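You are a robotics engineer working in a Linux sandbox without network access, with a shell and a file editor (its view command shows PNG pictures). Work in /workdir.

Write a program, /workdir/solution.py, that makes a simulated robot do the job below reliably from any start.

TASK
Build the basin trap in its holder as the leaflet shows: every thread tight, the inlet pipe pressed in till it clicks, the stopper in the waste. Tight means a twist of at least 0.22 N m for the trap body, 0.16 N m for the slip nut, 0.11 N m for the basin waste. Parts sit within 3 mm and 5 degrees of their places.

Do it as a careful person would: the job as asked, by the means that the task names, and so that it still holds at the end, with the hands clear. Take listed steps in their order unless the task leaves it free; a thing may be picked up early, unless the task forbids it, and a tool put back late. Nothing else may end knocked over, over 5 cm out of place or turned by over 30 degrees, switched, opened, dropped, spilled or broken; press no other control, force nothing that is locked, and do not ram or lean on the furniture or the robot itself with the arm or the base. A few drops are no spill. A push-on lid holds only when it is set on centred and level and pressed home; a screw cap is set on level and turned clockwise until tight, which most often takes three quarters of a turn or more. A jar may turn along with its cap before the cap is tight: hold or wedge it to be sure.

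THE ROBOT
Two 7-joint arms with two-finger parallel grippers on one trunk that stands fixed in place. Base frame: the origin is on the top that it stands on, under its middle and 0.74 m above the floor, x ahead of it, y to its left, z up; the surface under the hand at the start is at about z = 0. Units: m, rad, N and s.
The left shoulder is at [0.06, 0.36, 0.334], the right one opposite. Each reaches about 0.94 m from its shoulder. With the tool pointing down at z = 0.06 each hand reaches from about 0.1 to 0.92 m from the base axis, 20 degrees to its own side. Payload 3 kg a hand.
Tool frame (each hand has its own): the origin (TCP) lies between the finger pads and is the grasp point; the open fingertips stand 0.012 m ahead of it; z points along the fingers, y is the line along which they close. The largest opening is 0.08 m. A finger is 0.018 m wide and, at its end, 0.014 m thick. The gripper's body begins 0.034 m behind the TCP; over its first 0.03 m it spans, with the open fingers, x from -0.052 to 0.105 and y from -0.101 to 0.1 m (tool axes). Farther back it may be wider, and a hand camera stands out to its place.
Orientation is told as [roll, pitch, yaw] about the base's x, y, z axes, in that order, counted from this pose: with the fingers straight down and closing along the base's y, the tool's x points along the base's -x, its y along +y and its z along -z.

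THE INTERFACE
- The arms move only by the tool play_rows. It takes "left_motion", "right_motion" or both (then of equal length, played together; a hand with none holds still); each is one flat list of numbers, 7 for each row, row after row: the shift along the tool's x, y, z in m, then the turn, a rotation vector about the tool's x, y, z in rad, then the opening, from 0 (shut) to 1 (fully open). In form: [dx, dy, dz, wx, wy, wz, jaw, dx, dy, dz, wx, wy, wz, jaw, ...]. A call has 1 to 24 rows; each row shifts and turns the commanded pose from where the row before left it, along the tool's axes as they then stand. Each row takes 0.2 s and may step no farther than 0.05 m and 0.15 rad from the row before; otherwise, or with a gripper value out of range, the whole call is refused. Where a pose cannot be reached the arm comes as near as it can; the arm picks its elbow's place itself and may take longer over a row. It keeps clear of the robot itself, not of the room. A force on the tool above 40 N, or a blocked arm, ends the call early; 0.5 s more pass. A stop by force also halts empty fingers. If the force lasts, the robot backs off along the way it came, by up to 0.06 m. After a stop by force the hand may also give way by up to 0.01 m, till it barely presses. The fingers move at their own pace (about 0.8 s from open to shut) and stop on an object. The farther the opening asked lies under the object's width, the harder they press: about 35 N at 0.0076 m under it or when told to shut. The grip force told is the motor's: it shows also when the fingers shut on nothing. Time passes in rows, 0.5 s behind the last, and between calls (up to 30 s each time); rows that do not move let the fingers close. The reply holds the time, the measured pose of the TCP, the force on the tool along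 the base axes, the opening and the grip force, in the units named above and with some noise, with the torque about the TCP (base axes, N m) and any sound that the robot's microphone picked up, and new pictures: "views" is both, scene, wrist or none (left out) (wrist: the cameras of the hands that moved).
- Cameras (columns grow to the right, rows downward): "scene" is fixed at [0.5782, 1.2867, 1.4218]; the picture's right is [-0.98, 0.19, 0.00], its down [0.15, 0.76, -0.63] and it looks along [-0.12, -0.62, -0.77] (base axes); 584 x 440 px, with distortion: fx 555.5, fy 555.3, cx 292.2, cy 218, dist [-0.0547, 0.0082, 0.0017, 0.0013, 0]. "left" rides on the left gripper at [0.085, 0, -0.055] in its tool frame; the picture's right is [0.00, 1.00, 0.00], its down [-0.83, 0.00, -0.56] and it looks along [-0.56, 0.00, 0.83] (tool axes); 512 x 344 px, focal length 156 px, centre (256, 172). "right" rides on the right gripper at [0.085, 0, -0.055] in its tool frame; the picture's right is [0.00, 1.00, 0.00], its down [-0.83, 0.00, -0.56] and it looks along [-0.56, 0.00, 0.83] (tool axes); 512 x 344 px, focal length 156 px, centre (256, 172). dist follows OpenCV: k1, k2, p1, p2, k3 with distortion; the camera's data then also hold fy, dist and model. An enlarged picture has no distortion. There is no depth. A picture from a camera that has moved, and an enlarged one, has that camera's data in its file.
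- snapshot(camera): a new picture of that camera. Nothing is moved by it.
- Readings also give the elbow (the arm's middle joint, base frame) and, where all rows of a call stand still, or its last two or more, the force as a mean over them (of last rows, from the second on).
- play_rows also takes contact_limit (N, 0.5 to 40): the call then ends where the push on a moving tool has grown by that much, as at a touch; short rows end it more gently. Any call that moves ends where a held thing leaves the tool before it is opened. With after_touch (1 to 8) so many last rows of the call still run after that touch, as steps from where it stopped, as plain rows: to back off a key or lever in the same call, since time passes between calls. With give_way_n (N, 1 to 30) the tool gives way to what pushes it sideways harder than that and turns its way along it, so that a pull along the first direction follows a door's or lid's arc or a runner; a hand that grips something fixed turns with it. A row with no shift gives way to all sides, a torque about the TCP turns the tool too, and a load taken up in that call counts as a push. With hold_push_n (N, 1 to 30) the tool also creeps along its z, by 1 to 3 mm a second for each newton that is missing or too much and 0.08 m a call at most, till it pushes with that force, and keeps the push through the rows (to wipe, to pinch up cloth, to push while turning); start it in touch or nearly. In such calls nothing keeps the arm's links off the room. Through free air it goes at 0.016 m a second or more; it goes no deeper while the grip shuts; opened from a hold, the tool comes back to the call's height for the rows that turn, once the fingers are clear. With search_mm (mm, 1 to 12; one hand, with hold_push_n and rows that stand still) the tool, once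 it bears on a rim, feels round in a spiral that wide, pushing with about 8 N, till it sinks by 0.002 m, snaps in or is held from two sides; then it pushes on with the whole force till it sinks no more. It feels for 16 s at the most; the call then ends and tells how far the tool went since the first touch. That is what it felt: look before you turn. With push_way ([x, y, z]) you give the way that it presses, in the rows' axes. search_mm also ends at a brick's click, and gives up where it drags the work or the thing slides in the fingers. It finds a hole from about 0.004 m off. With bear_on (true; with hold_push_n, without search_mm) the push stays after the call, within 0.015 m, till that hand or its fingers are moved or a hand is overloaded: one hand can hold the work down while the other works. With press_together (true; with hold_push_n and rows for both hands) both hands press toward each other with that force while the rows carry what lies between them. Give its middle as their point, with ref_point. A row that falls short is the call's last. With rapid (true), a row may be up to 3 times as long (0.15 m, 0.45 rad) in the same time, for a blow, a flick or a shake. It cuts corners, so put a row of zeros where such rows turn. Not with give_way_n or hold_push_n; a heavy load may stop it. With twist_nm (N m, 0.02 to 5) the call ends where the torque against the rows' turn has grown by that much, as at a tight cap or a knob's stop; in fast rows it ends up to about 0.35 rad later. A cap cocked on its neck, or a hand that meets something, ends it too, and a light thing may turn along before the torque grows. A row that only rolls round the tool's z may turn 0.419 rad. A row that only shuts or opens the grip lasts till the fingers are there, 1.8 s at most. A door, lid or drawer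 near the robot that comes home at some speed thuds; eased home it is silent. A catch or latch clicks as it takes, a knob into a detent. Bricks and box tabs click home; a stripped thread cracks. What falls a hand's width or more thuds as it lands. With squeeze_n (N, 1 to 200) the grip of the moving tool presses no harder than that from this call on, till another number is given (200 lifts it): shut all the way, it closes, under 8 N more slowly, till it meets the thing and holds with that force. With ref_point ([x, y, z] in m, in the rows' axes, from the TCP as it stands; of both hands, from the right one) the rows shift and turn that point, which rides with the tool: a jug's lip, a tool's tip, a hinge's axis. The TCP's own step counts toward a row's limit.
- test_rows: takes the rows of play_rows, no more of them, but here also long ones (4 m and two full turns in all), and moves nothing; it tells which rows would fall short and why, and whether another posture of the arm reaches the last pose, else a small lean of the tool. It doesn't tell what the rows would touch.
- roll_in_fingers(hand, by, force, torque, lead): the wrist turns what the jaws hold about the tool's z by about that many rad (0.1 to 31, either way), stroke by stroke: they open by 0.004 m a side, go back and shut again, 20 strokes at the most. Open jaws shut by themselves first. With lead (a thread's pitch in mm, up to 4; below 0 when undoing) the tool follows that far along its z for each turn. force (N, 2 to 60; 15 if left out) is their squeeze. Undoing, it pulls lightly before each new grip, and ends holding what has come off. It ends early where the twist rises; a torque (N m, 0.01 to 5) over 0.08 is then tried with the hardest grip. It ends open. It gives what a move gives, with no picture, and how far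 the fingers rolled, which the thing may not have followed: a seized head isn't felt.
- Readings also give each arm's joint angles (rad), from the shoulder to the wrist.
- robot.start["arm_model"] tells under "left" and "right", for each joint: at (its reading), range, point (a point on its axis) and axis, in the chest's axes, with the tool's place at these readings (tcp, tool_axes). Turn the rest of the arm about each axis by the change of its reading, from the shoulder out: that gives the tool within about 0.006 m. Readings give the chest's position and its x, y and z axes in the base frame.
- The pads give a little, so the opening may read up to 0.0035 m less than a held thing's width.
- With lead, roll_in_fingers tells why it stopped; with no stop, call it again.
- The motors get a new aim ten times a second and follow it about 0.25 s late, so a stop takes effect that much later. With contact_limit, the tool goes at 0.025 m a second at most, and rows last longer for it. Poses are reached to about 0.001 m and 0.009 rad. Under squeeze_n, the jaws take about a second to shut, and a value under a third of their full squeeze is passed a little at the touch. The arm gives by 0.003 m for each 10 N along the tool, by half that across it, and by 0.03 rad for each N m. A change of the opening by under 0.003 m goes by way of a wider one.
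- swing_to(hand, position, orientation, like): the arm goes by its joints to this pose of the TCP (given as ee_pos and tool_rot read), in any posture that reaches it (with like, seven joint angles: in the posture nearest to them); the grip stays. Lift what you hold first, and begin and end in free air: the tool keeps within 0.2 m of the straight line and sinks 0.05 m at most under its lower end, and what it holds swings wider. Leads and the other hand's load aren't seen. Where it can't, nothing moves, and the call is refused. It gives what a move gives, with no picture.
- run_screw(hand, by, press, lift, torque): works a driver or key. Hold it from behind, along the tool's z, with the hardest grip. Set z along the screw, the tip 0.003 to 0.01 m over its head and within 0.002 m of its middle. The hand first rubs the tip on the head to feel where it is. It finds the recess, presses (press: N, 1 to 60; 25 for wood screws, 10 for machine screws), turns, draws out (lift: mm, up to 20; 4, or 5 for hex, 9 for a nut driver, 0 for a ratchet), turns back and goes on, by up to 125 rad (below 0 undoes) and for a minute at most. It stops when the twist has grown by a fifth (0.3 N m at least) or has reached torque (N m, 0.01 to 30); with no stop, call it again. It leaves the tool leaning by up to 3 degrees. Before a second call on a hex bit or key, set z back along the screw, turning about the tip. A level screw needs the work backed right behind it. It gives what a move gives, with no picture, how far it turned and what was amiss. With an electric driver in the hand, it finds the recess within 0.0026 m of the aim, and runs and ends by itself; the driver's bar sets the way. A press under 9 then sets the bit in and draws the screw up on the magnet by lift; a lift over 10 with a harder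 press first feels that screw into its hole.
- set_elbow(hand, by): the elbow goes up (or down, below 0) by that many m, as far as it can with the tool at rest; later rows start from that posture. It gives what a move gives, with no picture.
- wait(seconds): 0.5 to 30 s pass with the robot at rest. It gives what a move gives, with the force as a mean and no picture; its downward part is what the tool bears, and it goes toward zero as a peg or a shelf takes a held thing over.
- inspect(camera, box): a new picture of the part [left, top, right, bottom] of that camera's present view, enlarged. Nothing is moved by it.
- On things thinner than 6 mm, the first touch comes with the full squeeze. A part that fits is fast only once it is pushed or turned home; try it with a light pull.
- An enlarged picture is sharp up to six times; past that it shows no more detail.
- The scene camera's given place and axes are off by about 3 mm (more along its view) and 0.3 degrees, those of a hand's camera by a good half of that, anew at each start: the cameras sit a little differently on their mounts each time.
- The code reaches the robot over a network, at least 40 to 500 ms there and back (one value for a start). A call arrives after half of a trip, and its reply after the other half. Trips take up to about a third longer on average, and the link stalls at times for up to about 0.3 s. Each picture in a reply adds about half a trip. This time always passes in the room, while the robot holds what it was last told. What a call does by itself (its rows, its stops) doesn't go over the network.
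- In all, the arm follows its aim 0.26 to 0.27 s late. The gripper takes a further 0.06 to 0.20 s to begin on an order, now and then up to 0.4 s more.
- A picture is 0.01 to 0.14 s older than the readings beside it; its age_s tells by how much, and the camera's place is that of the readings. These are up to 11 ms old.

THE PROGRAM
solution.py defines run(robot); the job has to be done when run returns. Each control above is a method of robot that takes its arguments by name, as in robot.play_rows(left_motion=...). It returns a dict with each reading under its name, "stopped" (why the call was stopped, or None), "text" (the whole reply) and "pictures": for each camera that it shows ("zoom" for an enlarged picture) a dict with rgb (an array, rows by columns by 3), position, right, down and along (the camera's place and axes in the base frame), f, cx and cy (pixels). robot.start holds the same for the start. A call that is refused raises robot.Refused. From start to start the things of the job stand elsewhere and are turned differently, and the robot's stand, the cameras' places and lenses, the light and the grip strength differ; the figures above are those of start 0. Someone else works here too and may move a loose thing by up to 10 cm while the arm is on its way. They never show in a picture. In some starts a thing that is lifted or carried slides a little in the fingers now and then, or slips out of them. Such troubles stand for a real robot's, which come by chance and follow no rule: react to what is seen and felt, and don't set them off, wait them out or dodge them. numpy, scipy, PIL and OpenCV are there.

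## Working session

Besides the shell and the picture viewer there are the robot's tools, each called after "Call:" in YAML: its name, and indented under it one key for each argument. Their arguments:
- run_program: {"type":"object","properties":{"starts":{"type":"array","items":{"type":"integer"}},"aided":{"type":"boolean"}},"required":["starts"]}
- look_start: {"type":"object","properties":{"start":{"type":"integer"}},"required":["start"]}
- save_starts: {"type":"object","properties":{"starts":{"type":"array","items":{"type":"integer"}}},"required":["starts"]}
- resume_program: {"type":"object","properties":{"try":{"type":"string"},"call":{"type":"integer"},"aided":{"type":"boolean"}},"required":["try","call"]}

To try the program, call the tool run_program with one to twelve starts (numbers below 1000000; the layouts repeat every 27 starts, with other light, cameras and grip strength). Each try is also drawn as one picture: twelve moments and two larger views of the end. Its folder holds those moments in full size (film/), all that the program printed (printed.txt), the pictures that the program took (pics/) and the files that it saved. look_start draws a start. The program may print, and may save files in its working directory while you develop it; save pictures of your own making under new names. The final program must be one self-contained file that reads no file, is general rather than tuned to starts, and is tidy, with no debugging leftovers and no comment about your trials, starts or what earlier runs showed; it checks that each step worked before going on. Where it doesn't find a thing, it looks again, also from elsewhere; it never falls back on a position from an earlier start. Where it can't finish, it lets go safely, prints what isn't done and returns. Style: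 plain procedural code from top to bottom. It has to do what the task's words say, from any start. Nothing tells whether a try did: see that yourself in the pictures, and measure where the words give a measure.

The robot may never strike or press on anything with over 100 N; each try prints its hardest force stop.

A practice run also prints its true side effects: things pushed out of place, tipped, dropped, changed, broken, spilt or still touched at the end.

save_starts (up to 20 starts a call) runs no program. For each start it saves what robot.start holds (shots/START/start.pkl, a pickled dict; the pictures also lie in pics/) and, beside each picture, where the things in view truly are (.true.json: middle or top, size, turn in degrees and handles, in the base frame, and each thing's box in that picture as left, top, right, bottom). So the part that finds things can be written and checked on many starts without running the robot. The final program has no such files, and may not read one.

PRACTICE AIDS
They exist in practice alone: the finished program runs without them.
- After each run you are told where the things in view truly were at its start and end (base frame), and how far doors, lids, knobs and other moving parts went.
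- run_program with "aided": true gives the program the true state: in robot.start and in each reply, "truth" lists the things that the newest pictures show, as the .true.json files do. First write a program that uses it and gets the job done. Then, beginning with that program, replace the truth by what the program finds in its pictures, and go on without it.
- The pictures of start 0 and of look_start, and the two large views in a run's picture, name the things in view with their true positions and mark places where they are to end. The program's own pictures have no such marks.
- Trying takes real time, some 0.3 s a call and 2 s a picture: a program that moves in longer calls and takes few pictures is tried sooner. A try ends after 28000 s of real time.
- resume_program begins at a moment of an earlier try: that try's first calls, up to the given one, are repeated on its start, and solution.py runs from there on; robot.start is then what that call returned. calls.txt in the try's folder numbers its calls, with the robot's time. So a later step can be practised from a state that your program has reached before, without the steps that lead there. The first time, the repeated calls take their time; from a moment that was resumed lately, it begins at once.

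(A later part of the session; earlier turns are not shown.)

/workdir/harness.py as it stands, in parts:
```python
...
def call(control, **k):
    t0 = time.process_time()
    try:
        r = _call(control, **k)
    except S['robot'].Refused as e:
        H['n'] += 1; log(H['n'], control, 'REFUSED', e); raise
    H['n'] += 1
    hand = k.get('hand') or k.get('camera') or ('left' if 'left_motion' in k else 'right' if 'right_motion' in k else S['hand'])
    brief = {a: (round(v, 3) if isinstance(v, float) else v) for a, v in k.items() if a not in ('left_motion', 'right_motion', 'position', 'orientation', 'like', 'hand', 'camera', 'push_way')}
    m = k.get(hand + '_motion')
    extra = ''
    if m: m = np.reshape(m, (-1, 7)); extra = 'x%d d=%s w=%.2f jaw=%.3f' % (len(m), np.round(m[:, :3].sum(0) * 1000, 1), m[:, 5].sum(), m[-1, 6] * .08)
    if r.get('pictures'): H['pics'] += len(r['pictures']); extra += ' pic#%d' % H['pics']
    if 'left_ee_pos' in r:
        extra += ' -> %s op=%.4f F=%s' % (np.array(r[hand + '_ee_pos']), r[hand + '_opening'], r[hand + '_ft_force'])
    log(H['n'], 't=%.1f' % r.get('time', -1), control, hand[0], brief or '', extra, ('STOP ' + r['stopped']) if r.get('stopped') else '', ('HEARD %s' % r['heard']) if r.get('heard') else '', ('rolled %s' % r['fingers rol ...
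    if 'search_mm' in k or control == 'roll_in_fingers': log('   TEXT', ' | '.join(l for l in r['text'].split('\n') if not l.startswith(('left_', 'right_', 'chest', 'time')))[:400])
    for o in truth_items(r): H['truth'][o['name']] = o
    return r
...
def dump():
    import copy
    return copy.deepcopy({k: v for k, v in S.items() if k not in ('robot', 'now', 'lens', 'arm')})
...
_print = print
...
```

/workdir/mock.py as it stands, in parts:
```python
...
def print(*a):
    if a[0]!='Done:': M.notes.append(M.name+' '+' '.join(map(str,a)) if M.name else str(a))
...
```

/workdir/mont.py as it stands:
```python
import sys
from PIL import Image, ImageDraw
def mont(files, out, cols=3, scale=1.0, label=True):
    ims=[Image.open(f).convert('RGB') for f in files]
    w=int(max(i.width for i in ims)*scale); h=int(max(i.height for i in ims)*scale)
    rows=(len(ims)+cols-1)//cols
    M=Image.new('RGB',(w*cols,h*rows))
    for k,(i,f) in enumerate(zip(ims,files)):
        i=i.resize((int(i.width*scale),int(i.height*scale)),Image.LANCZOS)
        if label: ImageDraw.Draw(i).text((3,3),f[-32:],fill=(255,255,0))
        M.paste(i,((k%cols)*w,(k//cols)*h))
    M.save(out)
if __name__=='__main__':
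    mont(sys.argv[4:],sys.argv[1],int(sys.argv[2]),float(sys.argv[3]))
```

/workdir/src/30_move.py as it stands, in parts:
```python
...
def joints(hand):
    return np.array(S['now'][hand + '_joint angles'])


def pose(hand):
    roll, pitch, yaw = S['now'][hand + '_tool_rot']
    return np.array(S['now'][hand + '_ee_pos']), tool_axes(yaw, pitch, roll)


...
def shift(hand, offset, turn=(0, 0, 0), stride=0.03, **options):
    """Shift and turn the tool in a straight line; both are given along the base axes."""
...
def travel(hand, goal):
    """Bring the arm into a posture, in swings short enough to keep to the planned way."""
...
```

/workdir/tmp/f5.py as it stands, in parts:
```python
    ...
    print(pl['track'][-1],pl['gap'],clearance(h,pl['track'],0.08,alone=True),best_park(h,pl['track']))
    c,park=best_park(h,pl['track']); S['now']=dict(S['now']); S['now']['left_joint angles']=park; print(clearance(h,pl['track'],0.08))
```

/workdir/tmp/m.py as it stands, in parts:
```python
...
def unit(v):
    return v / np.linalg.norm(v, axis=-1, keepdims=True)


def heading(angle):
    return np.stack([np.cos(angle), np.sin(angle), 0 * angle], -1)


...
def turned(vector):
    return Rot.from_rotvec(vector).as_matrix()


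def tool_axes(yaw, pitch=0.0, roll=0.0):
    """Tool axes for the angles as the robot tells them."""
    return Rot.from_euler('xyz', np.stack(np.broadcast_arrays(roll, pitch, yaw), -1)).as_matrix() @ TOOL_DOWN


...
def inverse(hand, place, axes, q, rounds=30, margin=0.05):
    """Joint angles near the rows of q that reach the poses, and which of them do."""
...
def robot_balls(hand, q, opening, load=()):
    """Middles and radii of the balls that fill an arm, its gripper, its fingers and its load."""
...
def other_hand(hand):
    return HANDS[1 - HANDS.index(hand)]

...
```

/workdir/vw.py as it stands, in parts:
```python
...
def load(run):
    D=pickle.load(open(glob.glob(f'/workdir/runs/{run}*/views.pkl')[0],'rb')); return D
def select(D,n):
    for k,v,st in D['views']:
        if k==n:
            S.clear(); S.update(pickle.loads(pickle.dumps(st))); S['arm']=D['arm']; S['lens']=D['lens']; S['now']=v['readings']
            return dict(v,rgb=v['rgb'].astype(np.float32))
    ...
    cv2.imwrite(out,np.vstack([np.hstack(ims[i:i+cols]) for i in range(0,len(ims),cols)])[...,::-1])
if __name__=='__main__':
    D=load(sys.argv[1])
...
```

View /workdir/runs/034_start0/film.png

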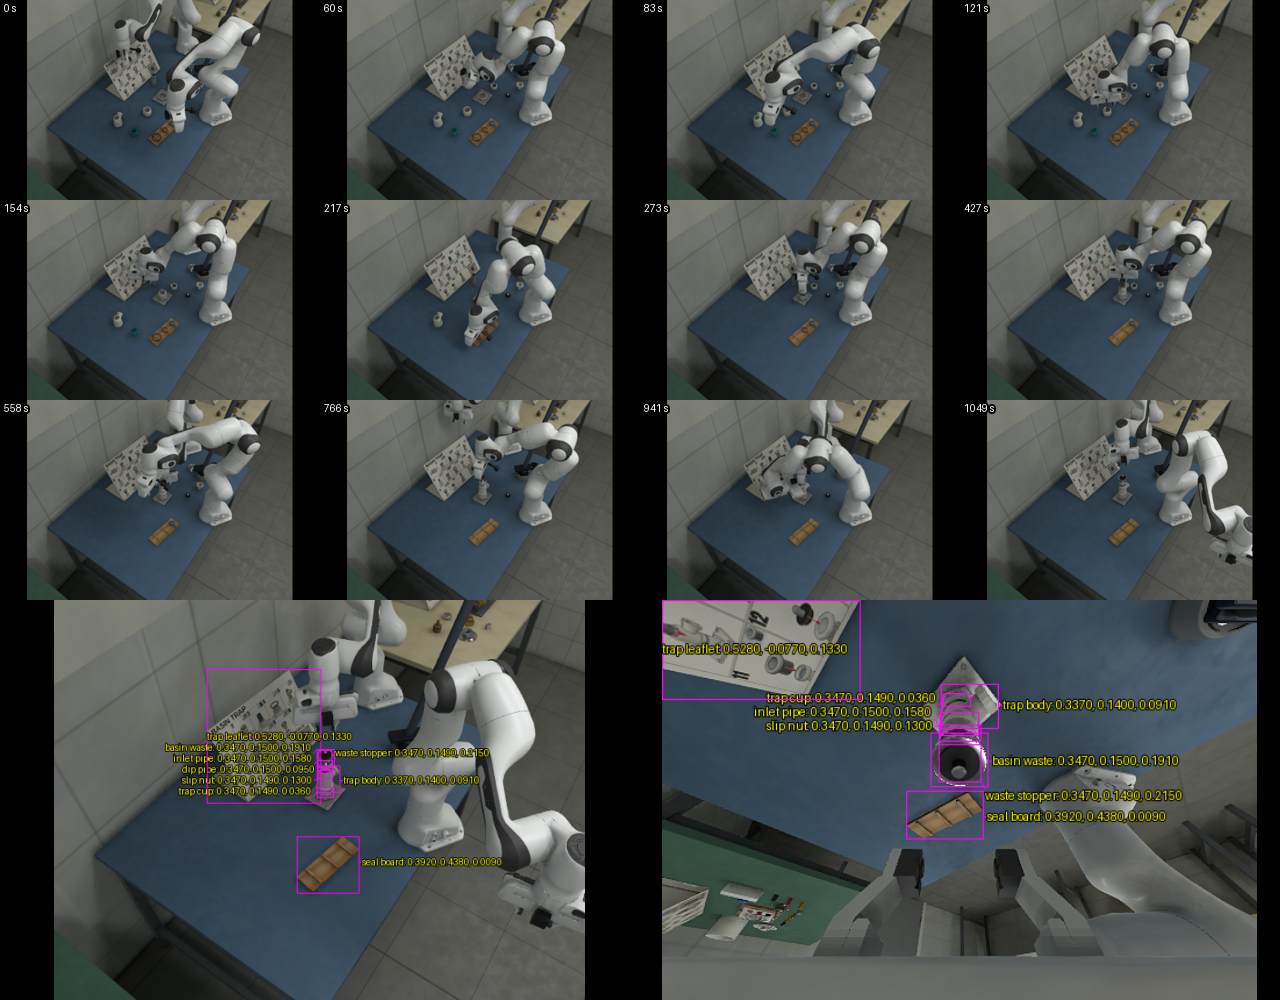

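```bash
cd /workdir && sed -n '/== build_in hair catcher/,/^80 /p' runs/034_start6/log.txt | cut -c1-200; sed -n '/== build_in inlet/,/^296 /p' runs/034_start17/log.txt | cut -c1-200; head -c 1500 runs/034_start6/calls.txt; grep -n "^80\b\|^ *80" runs/034_start6/calls.txt | cut -c1-600; ls runs/034_start6 | head -20
```

```text
== build_in hair catcher
   grasp hair catcher right cost=1.32 angles [ 0.     -0.3     1.8326] q [ 1.39  0.59  0.14  2.17  0.17  0.1  -0.5 ]
63 t=102.9 swing_to l   -> [0.4097 0.5531 0.4861] op=0.0801 F=[-0.1, 0.3, -0.3]   
64 t=104.6 swing_to l   -> [0.2087 0.5476 0.5703] op=0.0801 F=[-0.3, -0.3, -0.9]   
65 t=105.7 wait r {'seconds': 0.5}  -> [0.3404 0.1518 0.1017] op=0.0798 F=[-0.4, -0.2, 0.9]   
66 t=107.8 swing_to r   -> [0.3916 0.1228 0.2096] op=0.0798 F=[-0.2, 0.5, 0.7]   
67 t=109.5 swing_to r   -> [0.0891 0.2309 0.0992] op=0.0798 F=[0.0, 0.5, 0.0]   
68 t=110.6 wait r {'seconds': 0.5}  -> [0.0896 0.2311 0.1   ] op=0.0798 F=[-0.5, 0.2, -0.6]   
69 t=112.1 play_rows r  x2 d=[0. 0. 0.] w=0.00 jaw=0.064 -> [0.0896 0.2311 0.1   ] op=0.0637 F=[0.1, 0.0, -0.2]   
70 t=-1.0 inspect r {'box': [195, 117, 319, 201]}  pic#21   
   fit hair catcher q=0.89 foot [0.0863 0.241  0.    ] moved [-0.4  0.3  0. ] tilt=0.000 err_mm=[ 0.3 -0.   0. ] 
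71 t=113.2 play_rows r {'contact_limit': 6} x1 d=[ 4.2  0.5 28.9] w=-0.00 jaw=0.064 -> [0.0895 0.231  0.0969] op=0.0637 F=[0.2, -0.6, -0.1]   
72 t=114.1 play_rows r {'contact_limit': 6} x2 d=[ 3.2  0.4 39. ] w=-0.00 jaw=0.064 -> [0.0895 0.2309 0.0969] op=0.0637 F=[1.1, 0.2, 0.7]   
73 t=115.0 play_rows r {'contact_limit': 6} x2 d=[ 3.1  0.4 46. ] w=-0.00 jaw=0.064 -> [0.0895 0.2309 0.0969] op=0.0637 F=[-0.2, 0.4, -0.1]   
74 t=118.4 play_rows r {'squeeze_n': 20} x2 d=[0. 0. 0.] w=0.00 jaw=0.000 -> [0.0895 0.2308 0.0964] op=0.0000 F=[-0.4, -0.3, 1.1]   
75 t=120.1 play_rows r  x2 d=[0. 0. 0.] w=0.00 jaw=0.064 -> [0.0895 0.2308 0.0964] op=0.0636 F=[0.6, 0.5, -0.1]   
76 t=120.9 play_rows r  x1 d=[-1.3 -0.2 -3.4] w=0.00 jaw=0.064 -> [0.0893 0.2309 0.0997] op=0.0636 F=[0.2, -0.3, -0.8]   
   grasp hair catcher right cost=2.07 angles [ 0.      0.3    -0.5236] q [1.24 0.61 0.27 2.08 0.35 0.37 1.66]
77 t=124.6 swing_to r   -> [0.1361 0.1714 0.1661] op=0.0636 F=[0.4, 0.0, 0.1]   
78 t=125.9 swing_to r   -> [0.1655 0.0911 0.2225] op=0.0636 F=[-0.3, 0.5, 0.3]   
79 t=127.8 swing_to r   -> [0.3349 0.1825 0.247 ] op=0.0636 F=[0.0, -0.4, 0.7]   
80 swing_to REFUSED it found no way there; nothing moved
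== build_in inlet pipe
   grasp inlet pipe left cost=2.55 angles [ 0.      0.     -1.5708] q [ 1.58  0.61 -0.    2.04 -0.    0.49  0.01]
294 t=605.9 swing_to r   -> [0.215  0.0347 0.403 ] op=0.0741 F=[0.2, 0.4, -0.1]   
295 t=607.4 swing_to r   -> [ 0.1237 -0.129   0.5706] op=0.0741 F=[-0.3, -0.5, 0.6]   
296 t=608.5 wait l {'seconds': 0.5}  -> [-0.4078  0.5809  0.3459] op=0.0570 F=[0.4, -0.1, 0.2]   
1 1.9 s play_rows
2 4.9 s play_rows
3 8.0 s play_rows
4 8.1 s snapshot
5 8.3 s inspect
6 8.5 s inspect
7 9.0 s inspect
8 9.2 s inspect
9 11.0 s snapshot
10 11.2 s inspect
11 11.4 s inspect
12 11.6 s inspect
13 11.8 s inspect
14 32.3 s swing_to
15 33.5 s wait
16 34.9 s swing_to
17 36.3 s swing_to
18 37.7 s swing_to
19 38.8 s wait
20 39.0 s inspect
21 41.8 s swing_to
22 42.9 s wait
23 43.0 s inspect
24 45.9 s swing_to
25 47.1 s wait
26 47.2 s inspect
27 50.1 s swing_to
28 51.5 s swing_to
29 53.1 s swing_to
30 54.2 s wait
31 56.7 s swing_to
32 58.4 s swing_to
33 59.6 s wait
34 59.7 s inspect
35 62.4 s swing_to
36 63.6 s wait
37 63.7 s inspect
38 66.5 s swing_to
39 69.8 s swing_to
40 71.0 s wait
41 71.1 s inspect
42 75.5 s swing_to
43 77.2 s swing_to
44 78.3 s wait
45 79.4 s play_rows
46 79.5 s inspect
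47 82.2 s play_rows
48 83.5 s play_rows
49 84.4 s play_rows
50 86.2 s play_rows
51 87.5 s play_rows
52 87.6 s inspect
53 89.8 s swing_to
54 91.0 s wait
55 91.1 s inspect
56 92.7 s play_rows
57 93.6 s play_rows
58 94.8 s play_rows
59 96.7 s play_rows
60 98.1 s play_rows
61 99.2 s play_rows
62 99.3 s inspect
63 102.9 s swing_to
64 104.6 s swing_to
65 105.7 s wait
66 107.8 s swing_to
67 109.5 s swing_to
68 110.6 s wait
69 112.1 s play_rows
70 112.2 s inspect
71 113.2 s play_rows
72 114.1 s play_rows
73 115.0 s play_rows
74 118.4 s play_rows
75 120.1 s play_rows
76 120.9 s play_rows
77 124.6 s swing_to
78 125.9 s swing_to
79 127.8 s swing_to
80 136.6 s play_rows
80:80 136.6 s play_rows
calls.txt
film
film.png
log.txt
pics
printed.txt
solution.py
state_41_build_in_trap_cup.pkl
state_51_put_on_trap_cup.pkl
state_59_secure_trap_cup.pkl
state_62_build_in_hair_catcher.pkl
views.pkl
```

```bash
cd /workdir && cat >> vw.py <<'E'
def state(path):
    S.clear(); S.update(pickle.load(open(glob.glob('/workdir/runs/'+path)[0],'rb')))
def gaps(hand,q,opening,load=()):
    m,r=robot_balls(hand,q,opening,load); m=m[0]; o=other_hand(hand); tm,tr=robot_balls(o,joints(o),.08); out=[]
    for tag,a,ar,off,b,br in (('stand',m[9:],r[9:],9,STAND_BALLS[:,:3],STAND_BALLS[:,3]),('self',m[19:],r[19:],19,m[:9],r[:9]),('other',m,r,0,tm[0],tr)):
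        d=np.linalg.norm(a[:,None]-b[None],axis=-1)-ar[:,None]-br; i,j=np.unravel_index(d.argmin(),d.shape); out.append(f'{tag} {d.min():.3f} ball{i+off}{a[i].round(3)} vs{j}{b[j].round(3)}')
    return ' | '.join(out)
E
python3 - <<'E'
s=open('/workdir/vw.py').read(); a=s.index("if __name__"); b=s.index("def state")
open('/workdir/vw.py','w').write(s[:a]+s[b:]+s[a:b])
E
cat > tmp/t1.py <<'E'
exec(open('/workdir/vw.py').read().split("if __name__")[0])
D=load('034_start6'); v=select(D,70); print(S['arm']['right']['range'].T)
q=joints('right'); p,R=pose('right'); print(q,joints('left'))
for d in (0,.003,.02,.05):
    qq=inverse('right',p+d*R[:,2],R,q)[0]; print(d,qq[0],gaps('right',qq,.064))
E
python3 tmp/t1.py; python3 mont.py tmp/a.png 2 1 runs/034_start6/film/*0[89]*.png runs/034_start6/film/*1[01]*.png; ls runs/034_start6/film
```

```text
[[-2.8623 -1.7279 -2.8623  0.1047 -2.8623 -0.576  -3.6477]
 [ 2.8623  1.7279  2.8623  3.0369  2.8623  3.1241  2.0769]]
[ 1.323  0.449  0.194  2.253  0.112  0.169 -0.454] [-0.876 -0.902 -0.01   2.201 -0.009  1.84  -0.785]
0 [ 1.3239  0.4471  0.1926  2.2528  0.1112  0.1696 -0.4532] stand 0.027 ball18[0.008 0.078 0.34 ] vs31[-0.05  0.    0.33] | self 0.316 ball20[0.088 0.089 0.275] vs7[ 0.062 -0.311  0.433] | other 0.035 ball42[0.099 0.252 0.166] vs0[0.06  0.36  0.164]
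0.003 [ 1.3259  0.4558  0.1909  2.2485  0.1101  0.1652 -0.4525] stand 0.028 ball18[0.007 0.079 0.337] vs31[-0.05  0.    0.33] | self 0.317 ball20[0.088 0.09  0.272] vs7[ 0.062 -0.311  0.433] | other 0.034 ball42[0.099 0.252 0.163] vs0[0.06  0.36  0.164]
0.02 [ 1.3378  0.5052  0.1814  2.2225  0.1035  0.1413 -0.4481] stand 0.030 ball17[0.022 0.06  0.37 ] vs32[-0.059  0.     0.37 ] | self 0.322 ball20[0.087 0.095 0.256] vs7[ 0.063 -0.306  0.43 ] | other 0.031 ball42[0.097 0.257 0.147] vs0[0.06  0.36  0.164]
0.05 [ 1.3564  0.5927  0.167   2.1715  0.0929  0.1042 -0.4411] stand 0.020 ball42[0.095 0.266 0.118] vs1[0.06 0.36 0.1 ] | self 0.332 ball20[0.085 0.103 0.227] vs8[ 0.08  -0.267  0.475] | other 0.030 ball43[0.097 0.259 0.139] vs0[0.06  0.36  0.164]
00_0s.png
01_32s.png
02_38s.png
03_50s.png
04_62s.png
05_76s.png
06_82s.png
07_93s.png
08_105s.png
09_118s.png
10_126s.png
11_137s.png
```

```bash
cd /workdir && sed -i "s/        H\['n'\] += 1; log(H\['n'\], control, 'REFUSED', e); raise/        log(H['n'], control, 'REFUSED', e, k); raise/" harness.py && cat > tmp/e1.py <<'E'
def run(robot):
    S.clear(); S.update(pickle.load(open('/workdir/runs/034_start6/state_62_build_in_hair_catcher.pkl','rb'))); S.update(robot=robot)
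    r=call('wait',seconds=.5); p,R=pose('right')
    r=call('play_rows',right_motion=[0,0,.02,0,0,0,.8]); _print({k:v for k,v in r.items() if not k.startswith(('left','right','chest','text'))}); _print([l for l in r['text'].split('\n') if not l.startswith(('left_','right_','chest'))])
    for d in ([0,0,-.05],[0,-.03,-.05],[.03,0,-.05],[-.03,0,0],[0,.03,0]):
        r=robot.test_rows(right_motion=[*map(float,R.T@d),0,0,0,.8]); _print(d,{k:v for k,v in r.items() if not k.startswith(('left','right','chest'))})
E
cat src/*.py harness.py tmp/e1.py > solution.py
```

```text
(no output)
```

Call:
resume_program:
  try: "034_start6"
  call: 69

```text
start 6: the program ran to its end; ended at 115 s after 7 calls; force stops 0; side effects: none; picture: runs/035_start6/film.png
truly, at the start (base frame, m): trap cup middle [0.455, 0.194, 0.026], turned 44.0 degrees; hair catcher middle [0.086, 0.241, 0.026], turned -72.0 degrees; cup seal middle [0.317, 0.426, 0.02], turned -105.0 degrees; dip pipe middle [0.289, -0.094, 0.055], turned 32.0 degrees; neck seal middle [0.299, 0.354, 0.021], turned -105.0 degrees; waste washer middle [0.281, 0.286, 0.02], turned -105.0 degrees; waste stopper middle [0.34, 0.03, 0.014], turned 95.0 degrees; trap body middle [0.431, 0.561, 0.037], turned 75.0 degrees; slip nut middle [0.185, 0.174, 0.012], turned -122.0 degrees; inlet pipe middle [0.473, 0.009, 0.024], turned 90.0 degrees; basin waste middle [0.107, 0.078, 0.019], turned -122.0 degrees; seal board middle [0.3, 0.358, 0.009], turned -105.0 degrees; trap leaflet middle [0.651, 0.222, 0.133], turned -81.0 degrees
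truly, at the end (base frame, m): trap cup middle [0.34, 0.15, 0.036], turned 28.0 degrees; hair catcher middle [0.086, 0.241, 0.026], turned -72.0 degrees; cup seal middle [0.317, 0.426, 0.02], turned -105.0 degrees; dip pipe middle [0.289, -0.094, 0.055], turned 32.0 degrees; neck seal middle [0.299, 0.354, 0.021], turned -105.0 degrees; waste washer middle [0.281, 0.286, 0.02], turned -105.0 degrees; waste stopper middle [0.34, 0.03, 0.014], turned 95.0 degrees; trap body middle [0.431, 0.561, 0.037], turned 75.0 degrees; slip nut middle [0.185, 0.174, 0.012], turned -122.0 degrees; inlet pipe middle [0.473, 0.009, 0.024], turned 90.0 degrees; seal board middle [0.3, 0.358, 0.009], turned -105.0 degrees
{'stopped': None, 'time': 114.0, 'pictures': {}}
['time: 114.0', "right hand out of reach, approached as far as the arm can: row 1 (row 1: the arm would meet the robot's body; short by 0.016 m and 0.0 rad)", "right joints allow a turn about the tool's z of: [0.524, -0.349]"]
[0, 0, -0.05] {'stopped': None, 'text': "right hand would fall short: row 1 (row 1: the arm would meet the robot's body; short by 0.05 m and 0.0 rad; no clear posture reaches the last pose from here; it does with the tool turned by [0.14, 0.227, 0.052] rad about the base axes)", 'pictures': {}}
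[0, -0.03, -0.05] {'stopped': None, 'text': "right hand would fall short: row 1 (row 1: the arm would meet the robot's body; short by 0.058 m and 0.0 rad; another posture of the arm reaches the last pose)", 'pictures': {}}
[0.03, 0, -0.05] {'stopped': None, 'text': "right hand would fall short: row 1 (row 1: the arm would meet the robot's body; short by 0.058 m and 0.0 rad; no clear posture reaches the last pose from here; it does with the tool turned by [-0.07, 0.244, 0.07] rad about the base axes)", 'pictures': {}}
[-0.03, 0, 0] {'stopped': None, 'text': "right hand would fall short: row 1 (row 1: the arm would meet the robot's body; short by 0.023 m and 0.0 rad; no clear posture reaches the last pose from here; it does with the tool turned by [0.07, -0.244, -0.07] rad about the base axes)", 'pictures': {}}
[0, 0.03, 0] {'stopped': None, 'text': "right hand would fall short: row 1 (row 1: the arm would meet the robot's body; short by 0.028 m and 0.0 rad; no clear posture reaches the last pose from here)", 'pictures': {}}
```

```bash
cd /workdir && cat > tmp/e1.py <<'E'
def run(robot):
    S.clear(); S.update(pickle.load(open('/workdir/runs/034_start6/state_62_build_in_hair_catcher.pkl','rb'))); S.update(robot=robot)
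    call('wait',seconds=.5); shift('right',[.1,-.05,.1])
    rng=np.random.default_rng(1); out=[]
    for home,centre,phis,n in (([.3,.15,.25],[.06,.36],(-110,-10),330),([.3,0,.25],[0.02,0],(-70,70),170)):
        q=inverse('right',np.array(home),tool_axes(1.3),np.array([1.1,0.1,0,2.2,0,.9,-.6]))[0][0]
        travel('right',q); p0,R0=pose('right'); q0=joints('right')
        for i in range(n):
            turn=rng.uniform(-2.6,2.6); lean=rng.choice([0,0,.3,-.3,.5,-.5]); z=rng.choice([.013,.03,.05,.075,.105,rng.uniform(.1,.25)]); phi=np.radians(rng.uniform(*phis)); jaw=rng.choice([.5,.8,1.])
            R1=R0@turned([0,0,turn]); R2=R1@turned([0,lean,0]); a=np.append(centre,z)+.27*heading(phi); b=np.append(centre,z)+.04*heading(phi)
            rows=[0,0,0,0,0,turn,jaw, 0,0,0,0,lean,0,jaw, *(R2.T@(a-p0)),0,0,0,jaw, *(R2.T@(b-a)),0,0,0,jaw]
            r=robot.test_rows(right_motion=[float(x) for x in rows]); out.append(dict(q0=q0,p0=p0,R0=R0,turn=turn,lean=lean,a=a,b=b,jaw=jaw,text=r['text'],left=joints('left')))
    pickle.dump(out,open('probes.pkl','wb')); _print(out[0]['text'],out[1]['text'])
E
cat src/*.py harness.py tmp/e1.py > solution.py
```

```text
(no output)
```

Call:
resume_program:
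  try: "034_start6"
  call: 69

```text
start 6: the program ran to its end; ended at 189 s after 506 calls; force stops 0; side effects: none; picture: runs/036_start6/film.png
truly, at the start (base frame, m): trap cup middle [0.455, 0.194, 0.026], turned 44.0 degrees; hair catcher middle [0.086, 0.241, 0.026], turned -72.0 degrees; cup seal middle [0.317, 0.426, 0.02], turned -105.0 degrees; dip pipe middle [0.289, -0.094, 0.055], turned 32.0 degrees; neck seal middle [0.299, 0.354, 0.021], turned -105.0 degrees; waste washer middle [0.281, 0.286, 0.02], turned -105.0 degrees; waste stopper middle [0.34, 0.03, 0.014], turned 95.0 degrees; trap body middle [0.431, 0.561, 0.037], turned 75.0 degrees; slip nut middle [0.185, 0.174, 0.012], turned -122.0 degrees; inlet pipe middle [0.473, 0.009, 0.024], turned 90.0 degrees; basin waste middle [0.107, 0.078, 0.019], turned -122.0 degrees; seal board middle [0.3, 0.358, 0.009], turned -105.0 degrees; trap leaflet middle [0.651, 0.222, 0.133], turned -81.0 degrees
truly, at the end (base frame, m): trap cup middle [0.34, 0.15, 0.036], turned 28.0 degrees; hair catcher middle [0.086, 0.241, 0.026], turned -72.0 degrees; cup seal middle [0.317, 0.426, 0.02], turned -105.0 degrees; dip pipe middle [0.289, -0.094, 0.055], turned 32.0 degrees; neck seal middle [0.299, 0.354, 0.021], turned -105.0 degrees; waste washer middle [0.281, 0.286, 0.02], turned -105.0 degrees; waste stopper middle [0.34, 0.03, 0.014], turned 95.0 degrees; trap body middle [0.431, 0.561, 0.037], turned 75.0 degrees; slip nut middle [0.185, 0.174, 0.012], turned -122.0 degrees; inlet pipe middle [0.473, 0.009, 0.024], turned 90.0 degrees; basin waste middle [0.107, 0.078, 0.019], turned -122.0 degrees; seal board middle [0.3, 0.358, 0.009], turned -105.0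 degrees; trap leaflet middle [0.651, 0.222, 0.133], turned -81.0 degrees
right hand would fall short: row 4 (row 4: the arm would meet the other arm; short by 0.207 m and 0.0 rad; no clear posture reaches the last pose from here) right hand would fall short: row 4 (row 4: the arm would meet the other arm; short by 0.136 m and 0.0 rad; no clear posture reaches the last pose from here)
```

```bash
cd /workdir; cat > tmp/t1.py <<'E'
exec(open('/workdir/vw.py').read().split("if __name__")[0])
import re,collections
state('034_start6/state_62*'); P=pickle.load(open('runs/036_start6/probes.pkl','rb')); S['now']={'left_joint angles':P[0]['left']}
cnt=collections.Counter(); rows=[]
for p in P:
    m=re.findall(r"row (\d+): ([^;]*); short by ([\d.]+) m",p['text'])
    cnt[(m[0][0],m[0][1]) if m else None]+=1
    if not m or m[0][0]!='4': continue
    q=p['q0']; R1=p['R0']@turned([0,0,p['turn']]); R2=R1@turned([0,p['lean'],0]); ok=True
    path=[(p['p0'],p['R0']@turned([0,0,p['turn']*s])) for s in np.linspace(0,1,10)]+[(p['p0'],R2)]+[(x,R2) for x in np.linspace(p['p0'],p['a'],8)]
    end=p['b']+unit(p['a']-p['b'])*float(m[0][2]); path+=[(x,R2) for x in np.linspace(p['a'],end,6)]
    for x,R in path: q,d=inverse('right',x,R,q,margin=.01); q=q[0]
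    if d[0]: rows.append(dict(q=q,why=m[0][1],jaw=p['jaw']*.08,end=end,lean=p['lean'],short=float(m[0][2])))
print(cnt); pickle.dump(rows,open('tmp/rows.pkl','wb'))
for why in set(r['why'] for r in rows):
    print(why)
    for r in [r for r in rows if r['why']==why][:22]: print('  ',r['end'].round(3),r['lean'],re.sub(r'\| self[^|]*','',gaps('right',r['q'],r['jaw'])))
E
python3 tmp/t1.py
```

```text
Counter({('4', "the arm would meet the robot's body"): 208, ('4', 'the arm would meet the other arm'): 123, ('3', "the arm would meet the robot's body"): 76, ('3', 'the arm would meet the other arm'): 52, None: 15, ('3', 'joint 4 at its end (1 is at the shoulder)'): 15, ('3', 'joint 1, 7 at its end (1 is at the shoulder)'): 3, ('2', 'the arm would meet the other arm'): 3, ('3', 'joint 2, 4 at its end (1 is at the shoulder)'): 3, ('3', 'joint 4, 7 at its end (1 is at the shoulder)'): 2})
the arm would meet the other arm
   [0.298 0.296 0.122] 0.5 stand 0.062 ball19[0.234 0.341 0.345] vs6[0.06 0.36 0.33] | other -0.006 ball18[0.206 0.289 0.357] vs5[0.114 0.315 0.334]
   [0.161 0.216 0.03 ] 0.0 stand 0.054 ball44[0.142 0.25  0.088] vs0[0.06 0.36 0.03] | other 0.012 ball22[0.161 0.215 0.277] vs5[0.114 0.315 0.334]
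   [0.304 0.241 0.105] -0.3 stand 0.087 ball46[0.213 0.294 0.138] vs1[0.06 0.36 0.1 ] | other 0.020 ball22[0.24  0.278 0.341] vs5[0.114 0.315 0.334]
   [0.232 0.262 0.218] 0.5 stand 0.091 ball46[0.185 0.245 0.316] vs6[0.06 0.36 0.33] | other 0.018 ball46[0.185 0.245 0.316] vs5[0.114 0.315 0.334]
   [0.247 0.277 0.013] 0.3 stand 0.042 ball22[0.175 0.294 0.249] vs5[0.06 0.36 0.18] | other -0.005 ball22[0.175 0.294 0.249] vs5[0.114 0.315 0.334]
   [0.065 0.17  0.142] 0.3 stand 0.028 ball39[0.065 0.259 0.188] vs5[0.06 0.36 0.18] | other 0.018 ball41[0.092 0.234 0.262] vs5[0.114 0.315 0.334]
   [0.176 0.144 0.245] -0.3 stand 0.047 ball18[0.037 0.02  0.469] vs34[-0.077  0.     0.45 ] | other 0.018 ball37[0.171 0.22  0.329] vs5[0.114 0.315 0.334]
   [0.188 0.236 0.05 ] 0.5 stand 0.053 ball46[0.157 0.274 0.148] vs5[0.06 0.36 0.18] | other 0.022 ball19[0.151 0.191 0.28 ] vs5[0.114 0.315 0.334]
   [0.115 0.192 0.05 ] 0.0 stand 0.037 ball18[0.032 0.075 0.311] vs30[-0.041  0.     0.29 ] | other 0.018 ball22[0.114 0.191 0.297] vs5[0.114 0.315 0.334]
   [0.287 0.262 0.075] -0.3 stand 0.081 ball22[0.214 0.253 0.311] vs6[0.06 0.36 0.33] | other 0.009 ball22[0.214 0.253 0.311] vs5[0.114 0.315 0.334]
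   [0.217 0.163 0.075] 0.3 stand 0.086 ball22[0.207 0.235 0.311] vs6[0.06 0.36 0.33] | other 0.013 ball22[0.207 0.235 0.311] vs5[0.114 0.315 0.334]
   [0.268 0.236 0.246] 0.0 stand 0.082 ball37[0.211 0.28  0.334] vs6[0.06 0.36 0.33] | other 0.010 ball37[0.211 0.28  0.334] vs5[0.114 0.315 0.334]
   [0.036 0.152 0.075] -0.3 stand 0.031 ball18[0.003 0.08  0.361] vs31[-0.05  0.    0.33] | other 0.028 ball22[0.104 0.177 0.311] vs5[0.114 0.315 0.334]
   [0.243 0.24  0.105] 0.0 stand 0.063 ball37[0.175 0.261 0.193] vs5[0.06 0.36 0.18] | other 0.031 ball19[0.15  0.172 0.312] vs5[0.114 0.315 0.334]
   [0.302 0.306 0.075] 0.3 stand 0.063 ball19[0.174 0.243 0.264] vs6[0.06 0.36 0.33] | other -0.001 ball19[0.174 0.243 0.264] vs5[0.114 0.315 0.334]
   [0.1   0.151 0.105] 0.5 stand 0.041 ball37[0.09  0.233 0.182] vs5[0.06 0.36 0.18] | other 0.012 ball22[0.195 0.222 0.322] vs5[0.114 0.315 0.334]
   [0.092 0.146 0.075] -0.3 stand 0.054 ball33[0.068 0.219 0.159] vs5[0.06 0.36 0.18] | other 0.019 ball22[0.149 0.191 0.311] vs5[0.114 0.315 0.334]
   [0.23 0.28 0.05] 0.0 stand 0.068 ball44[0.195 0.297 0.108] vs1[0.06 0.36 0.1 ] | other 0.015 ball22[0.23  0.28  0.297] vs5[0.114 0.315 0.334]
   [0.203 0.191 0.03 ] 0.5 stand 0.049 ball39[0.159 0.271 0.072] vs0[0.06 0.36 0.03] | other 0.018 ball19[0.18  0.219 0.264] vs5[0.114 0.315 0.334]
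   [0.183 0.197 0.03 ] -0.5 stand 0.037 ball38[0.154 0.283 0.072] vs0[0.06 0.36 0.03] | other 0.022 ball19[0.174 0.208 0.267] vs5[0.114 0.315 0.334]
   [0.015 0.12  0.075] -0.5 stand 0.021 ball39[0.086 0.063 0.117] vs25[0.068 0.014 0.1  ] | other 0.020 ball22[0.11  0.191 0.292] vs5[0.114 0.315 0.334]
   [0.224 0.292 0.05 ] 0.0 stand 0.058 ball42[0.187 0.303 0.108] vs1[0.06 0.36 0.1 ] | other 0.007 ball22[0.224 0.291 0.297] vs5[0.114 0.315 0.334]
the arm would meet the robot's body
   [0.108 0.151 0.105] -0.5 stand 0.043 ball33[0.101 0.234 0.182] vs5[0.06 0.36 0.18] | other 0.021 ball22[0.205 0.219 0.322] vs5[0.114 0.315 0.334]
   [0.086 0.174 0.03 ] -0.3 stand 0.038 ball37[0.09  0.097 0.114] vs25[0.068 0.014 0.1  ] | other 0.062 ball33[0.132 0.234 0.114] vs0[0.06  0.36  0.164]
   [0.166 0.204 0.013] 0.3 stand 0.006 ball14[0.014 0.014 0.461] vs34[-0.077  0.     0.45 ] | other 0.043 ball18[0.062 0.176 0.29 ] vs6[0.067 0.298 0.368]
   [0.236 0.302 0.05 ] 0.0 stand 0.043 ball32[0.19  0.361 0.108] vs1[0.06 0.36 0.1 ] | other -0.001 ball19[0.143 0.232 0.257] vs5[0.114 0.315 0.334]
   [0.169 0.25  0.141] -0.5 stand 0.050 ball39[0.079 0.238 0.183] vs5[0.06 0.36 0.18] | other 0.048 ball19[0.041 0.147 0.313] vs6[0.067 0.298 0.368]
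   [0.114 0.1   0.013] 0.0 stand -0.024 ball19[0.035 0.015 0.22 ] vs28[-0.023  0.     0.21 ] | other 0.116 ball22[0.114 0.099 0.26 ] vs5[0.114 0.315 0.334]
   [0.12  0.17  0.105] 0.0 stand 0.033 ball18[0.029 0.057 0.364] vs31[-0.05  0.    0.33] | other 0.030 ball22[0.12  0.17  0.352] vs6[0.067 0.298 0.368]
   [0.1  0.16 0.03] 0.0 stand 0.007 ball19[0.037 0.062 0.237] vs28[-0.023  0.     0.21 ] | other 0.049 ball33[0.087 0.23  0.118] vs0[0.06  0.36  0.164]
   [0.169 0.265 0.075] 0.5 stand 0.030 ball46[0.119 0.268 0.173] vs5[0.06 0.36 0.18] | other -0.020 ball19[0.168 0.237 0.31 ] vs5[0.114 0.315 0.334]
   [0.093 0.161 0.05 ] -0.3 stand 0.036 ball39[0.106 0.072 0.096] vs25[0.068 0.014 0.1  ] | other 0.054 ball33[0.121 0.232 0.134] vs0[0.06  0.36  0.164]
   [0.213 0.256 0.013] 0.3 stand 0.041 ball46[0.176 0.312 0.099] vs1[0.06 0.36 0.1 ] | other 0.023 ball18[0.118 0.196 0.288] vs5[0.114 0.315 0.334]
   [0.1   0.237 0.075] -0.5 stand 0.050 ball42[0.111 0.247 0.143] vs1[0.06 0.36 0.1 ] | other 0.024 ball19[0.041 0.18  0.297] vs6[0.067 0.298 0.368]
   [0.114 0.174 0.105] 0.0 stand 0.031 ball18[0.027 0.057 0.364] vs31[-0.05  0.    0.33] | other 0.025 ball22[0.114 0.173 0.352] vs6[0.067 0.298 0.368]
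   [0.153 0.182 0.05 ] 0.5 stand 0.045 ball38[0.083 0.24  0.092] vs1[0.06 0.36 0.1 ] | other 0.059 ball33[0.077 0.216 0.127] vs0[0.06  0.36  0.164]
   [0.127 0.164 0.03 ] 0.3 stand 0.013 ball19[0.064 0.042 0.224] vs28[-0.023  0.     0.21 ] | other 0.050 ball33[0.094 0.233 0.114] vs0[0.06  0.36  0.164]
   [0.182 0.221 0.013] -0.5 stand -0.021 ball19[0.083 0.046 0.139] vs25[0.068 0.014 0.1  ] | other 0.075 ball37[0.098 0.216 0.09 ] vs0[0.06  0.36  0.164]
   [0.221 0.319 0.03 ] 0.0 stand 0.038 ball19[0.135 0.241 0.237] vs5[0.06 0.36 0.18] | other 0.006 ball19[0.135 0.241 0.237] vs5[0.114 0.315 0.334]
   [0.151 0.176 0.05 ] 0.0 stand 0.040 ball38[0.122 0.259 0.098] vs1[0.06 0.36 0.1 ] | other 0.037 ball22[0.151 0.176 0.297] vs5[0.114 0.315 0.334]
   [0.25  0.262 0.03 ] 0.0 stand 0.044 ball46[0.181 0.319 0.092] vs1[0.06 0.36 0.1 ] | other 0.038 ball19[0.153 0.199 0.237] vs5[0.114 0.315 0.334]
   [0.109 0.162 0.105] 0.0 stand 0.023 ball19[0.038 0.069 0.312] vs30[-0.041  0.     0.29 ] | other 0.034 ball22[0.109 0.161 0.352] vs6[0.067 0.298 0.368]
   [0.174 0.238 0.05 ] -0.5 stand 0.048 ball38[0.182 0.329 0.092] vs1[0.06 0.36 0.1 ] | other 0.005 ball19[0.176 0.221 0.287] vs5[0.114 0.315 0.334]
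   [0.087 0.16  0.013] 0.3 stand 0.034 ball39[0.104 0.247 0.059] vs0[0.06 0.36 0.03] | other 0.065 ball37[0.115 0.231 0.097] vs0[0.06  0.36  0.164]
```

```bash
cd /workdir && cat > tmp/t1.py <<'E'
exec(open('/workdir/vw.py').read().split("if __name__")[0])
import re,collections,json
state('034_start6/state_62*'); rows=pickle.load(open('tmp/rows.pkl','rb'))
by=collections.defaultdict(list)
for r in rows:
    if 'body' not in r['why']: continue
    m,rad=robot_balls('right',r['q'],r['jaw']); m=m[0][21:]; rad=rad[21:]
    d=np.linalg.norm(m[:,None]-STAND_BALLS[None,:,:3],axis=-1)-rad[:,None]-STAND_BALLS[:,3]; i,j=np.unravel_index(d.argmin(),d.shape)
    i+=21; g='link' if i<26 else 'body' if i<33 else 'body2' if i<38 else 'ends' if i<40 else 'top' if i<42 else 'box' if i<46 else 'cam' if i<48 else 'finger'
    by[('foot%d'%(j%7) if j<14 else 'mastfoot' if j<16 else 'plate' if j<26 else 'pole',g)].append(int(round(d.min()*1000)))
for k in sorted(by): print(k,sorted(by[k]))
near=[]
for n in range(20):
    d={}
    for c in ('scene','left','right'):
        for o in json.load(open(f'/workdir/shots/{n}/pics/000_{c}.true.json'))['things']: d[o['name']]=o
    for k,o in d.items():
        if k in PARTS:
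            c=np.array(o['centre'][:2]); db=min(np.linalg.norm(c-[.06,s*.36]) for s in (1,-1)); dm=np.linalg.norm(c-[np.clip(c[0],-.1,.06),0])
            if db<.19 or dm<.11: near.append((round(min(db-.06,dm-.02),3),n,k,c.round(2).tolist(),'base' if db-.06<dm-.02 else 'mast'))
for x in sorted(near): print(*x)
E
python3 tmp/t1.py
```

```text
('foot0', 'body') [34, 38, 38]
('foot0', 'box') [33, 36, 38, 40, 48]
('foot0', 'cam') [31, 33, 36]
('foot0', 'ends') [30, 31, 31, 33, 34, 34, 34, 35, 35, 36, 36, 37, 37, 40, 40, 40, 40, 40, 42, 44]
('foot0', 'finger') [32, 38, 39, 48, 50]
('foot1', 'body') [43, 43, 46]
('foot1', 'body2') [38, 39, 39, 45, 46, 50]
('foot1', 'box') [46, 46, 47, 50]
('foot1', 'cam') [38, 39, 40, 41, 41, 42, 42, 44, 44, 44, 44]
('foot1', 'ends') [40, 40, 40, 40, 45, 45, 45, 45, 46, 46, 48, 49, 50]
('foot1', 'finger') [47, 49]
('foot1', 'top') [38]
('foot2', 'ends') [34]
('foot4', 'body') [37]
('foot4', 'ends') [26]
('foot5', 'body') [51]
('foot5', 'body2') [43, 44, 46, 46, 47, 48, 50]
('foot5', 'box') [16, 38, 39, 40]
('foot5', 'cam') [5, 29, 30, 52]
('foot5', 'ends') [50]
('mastfoot', 'finger') [-2]
('plate', 'body') [-36, -34, -34, -33, -33, -32, -32, -31, -30, -30, -30, -28, -27, -21, -20, -18, -11, -7, 0]
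('plate', 'body2') [-40, -36, -33, -31, -30, -30, -30, -29, -28, -28, -28, -27, -26, -26, -23, -18, -17, -10, -9, -9, -9, 24, 30, 36, 38, 48]
('plate', 'box') [-31, -27, -27, -26, -24, -23, -15, 15, 37]
('plate', 'cam') [-26, -24, -24, -20, -18, -17, -16, -16, -15, -10, -8, 0, 30]
('plate', 'ends') [-27, -23, -16, -10, -7, 24, 25, 27, 36, 36, 40, 41, 41, 50]
('plate', 'finger') [-21, -20, -19, -19, -18, -18, -17, -16, -15, -14, -14, -13, -10, -10, -6, -2, 14]
('plate', 'link') [-34, 6]
('pole', 'body') [-2]
('pole', 'body2') [71]
('pole', 'cam') [-15, -12]
('pole', 'ends') [-12, -7, -6]
('pole', 'link') [-16]
('pole', 'top') [-14]
0.059 19 basin waste [0.11, 0.06] mast
0.062 6 hair catcher [0.09, 0.24] base
0.067 7 waste stopper [0.14, 0.03] mast
0.068 7 inlet pipe [0.08, 0.09] mast
0.071 6 basin waste [0.11, 0.08] mast
0.072 0 basin waste [0.06, -0.09] mast
0.072 17 basin waste [0.06, 0.09] mast
0.072 17 inlet pipe [0.05, -0.23] base
0.073 18 dip pipe [0.14, 0.05] mast
0.083 15 cup seal [0.13, 0.24] base
0.093 2 inlet pipe [0.08, 0.21] base
0.109 9 waste stopper [0.16, 0.23] base
0.113 19 cup seal [0.22, 0.29] base
0.114 3 cup seal [0.23, 0.32] base
0.117 11 neck seal [0.22, 0.28] base
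0.122 5 inlet pipe [0.13, 0.19] base
0.126 17 trap cup [0.13, 0.19] base
0.128 5 basin waste [0.17, -0.21] base
```

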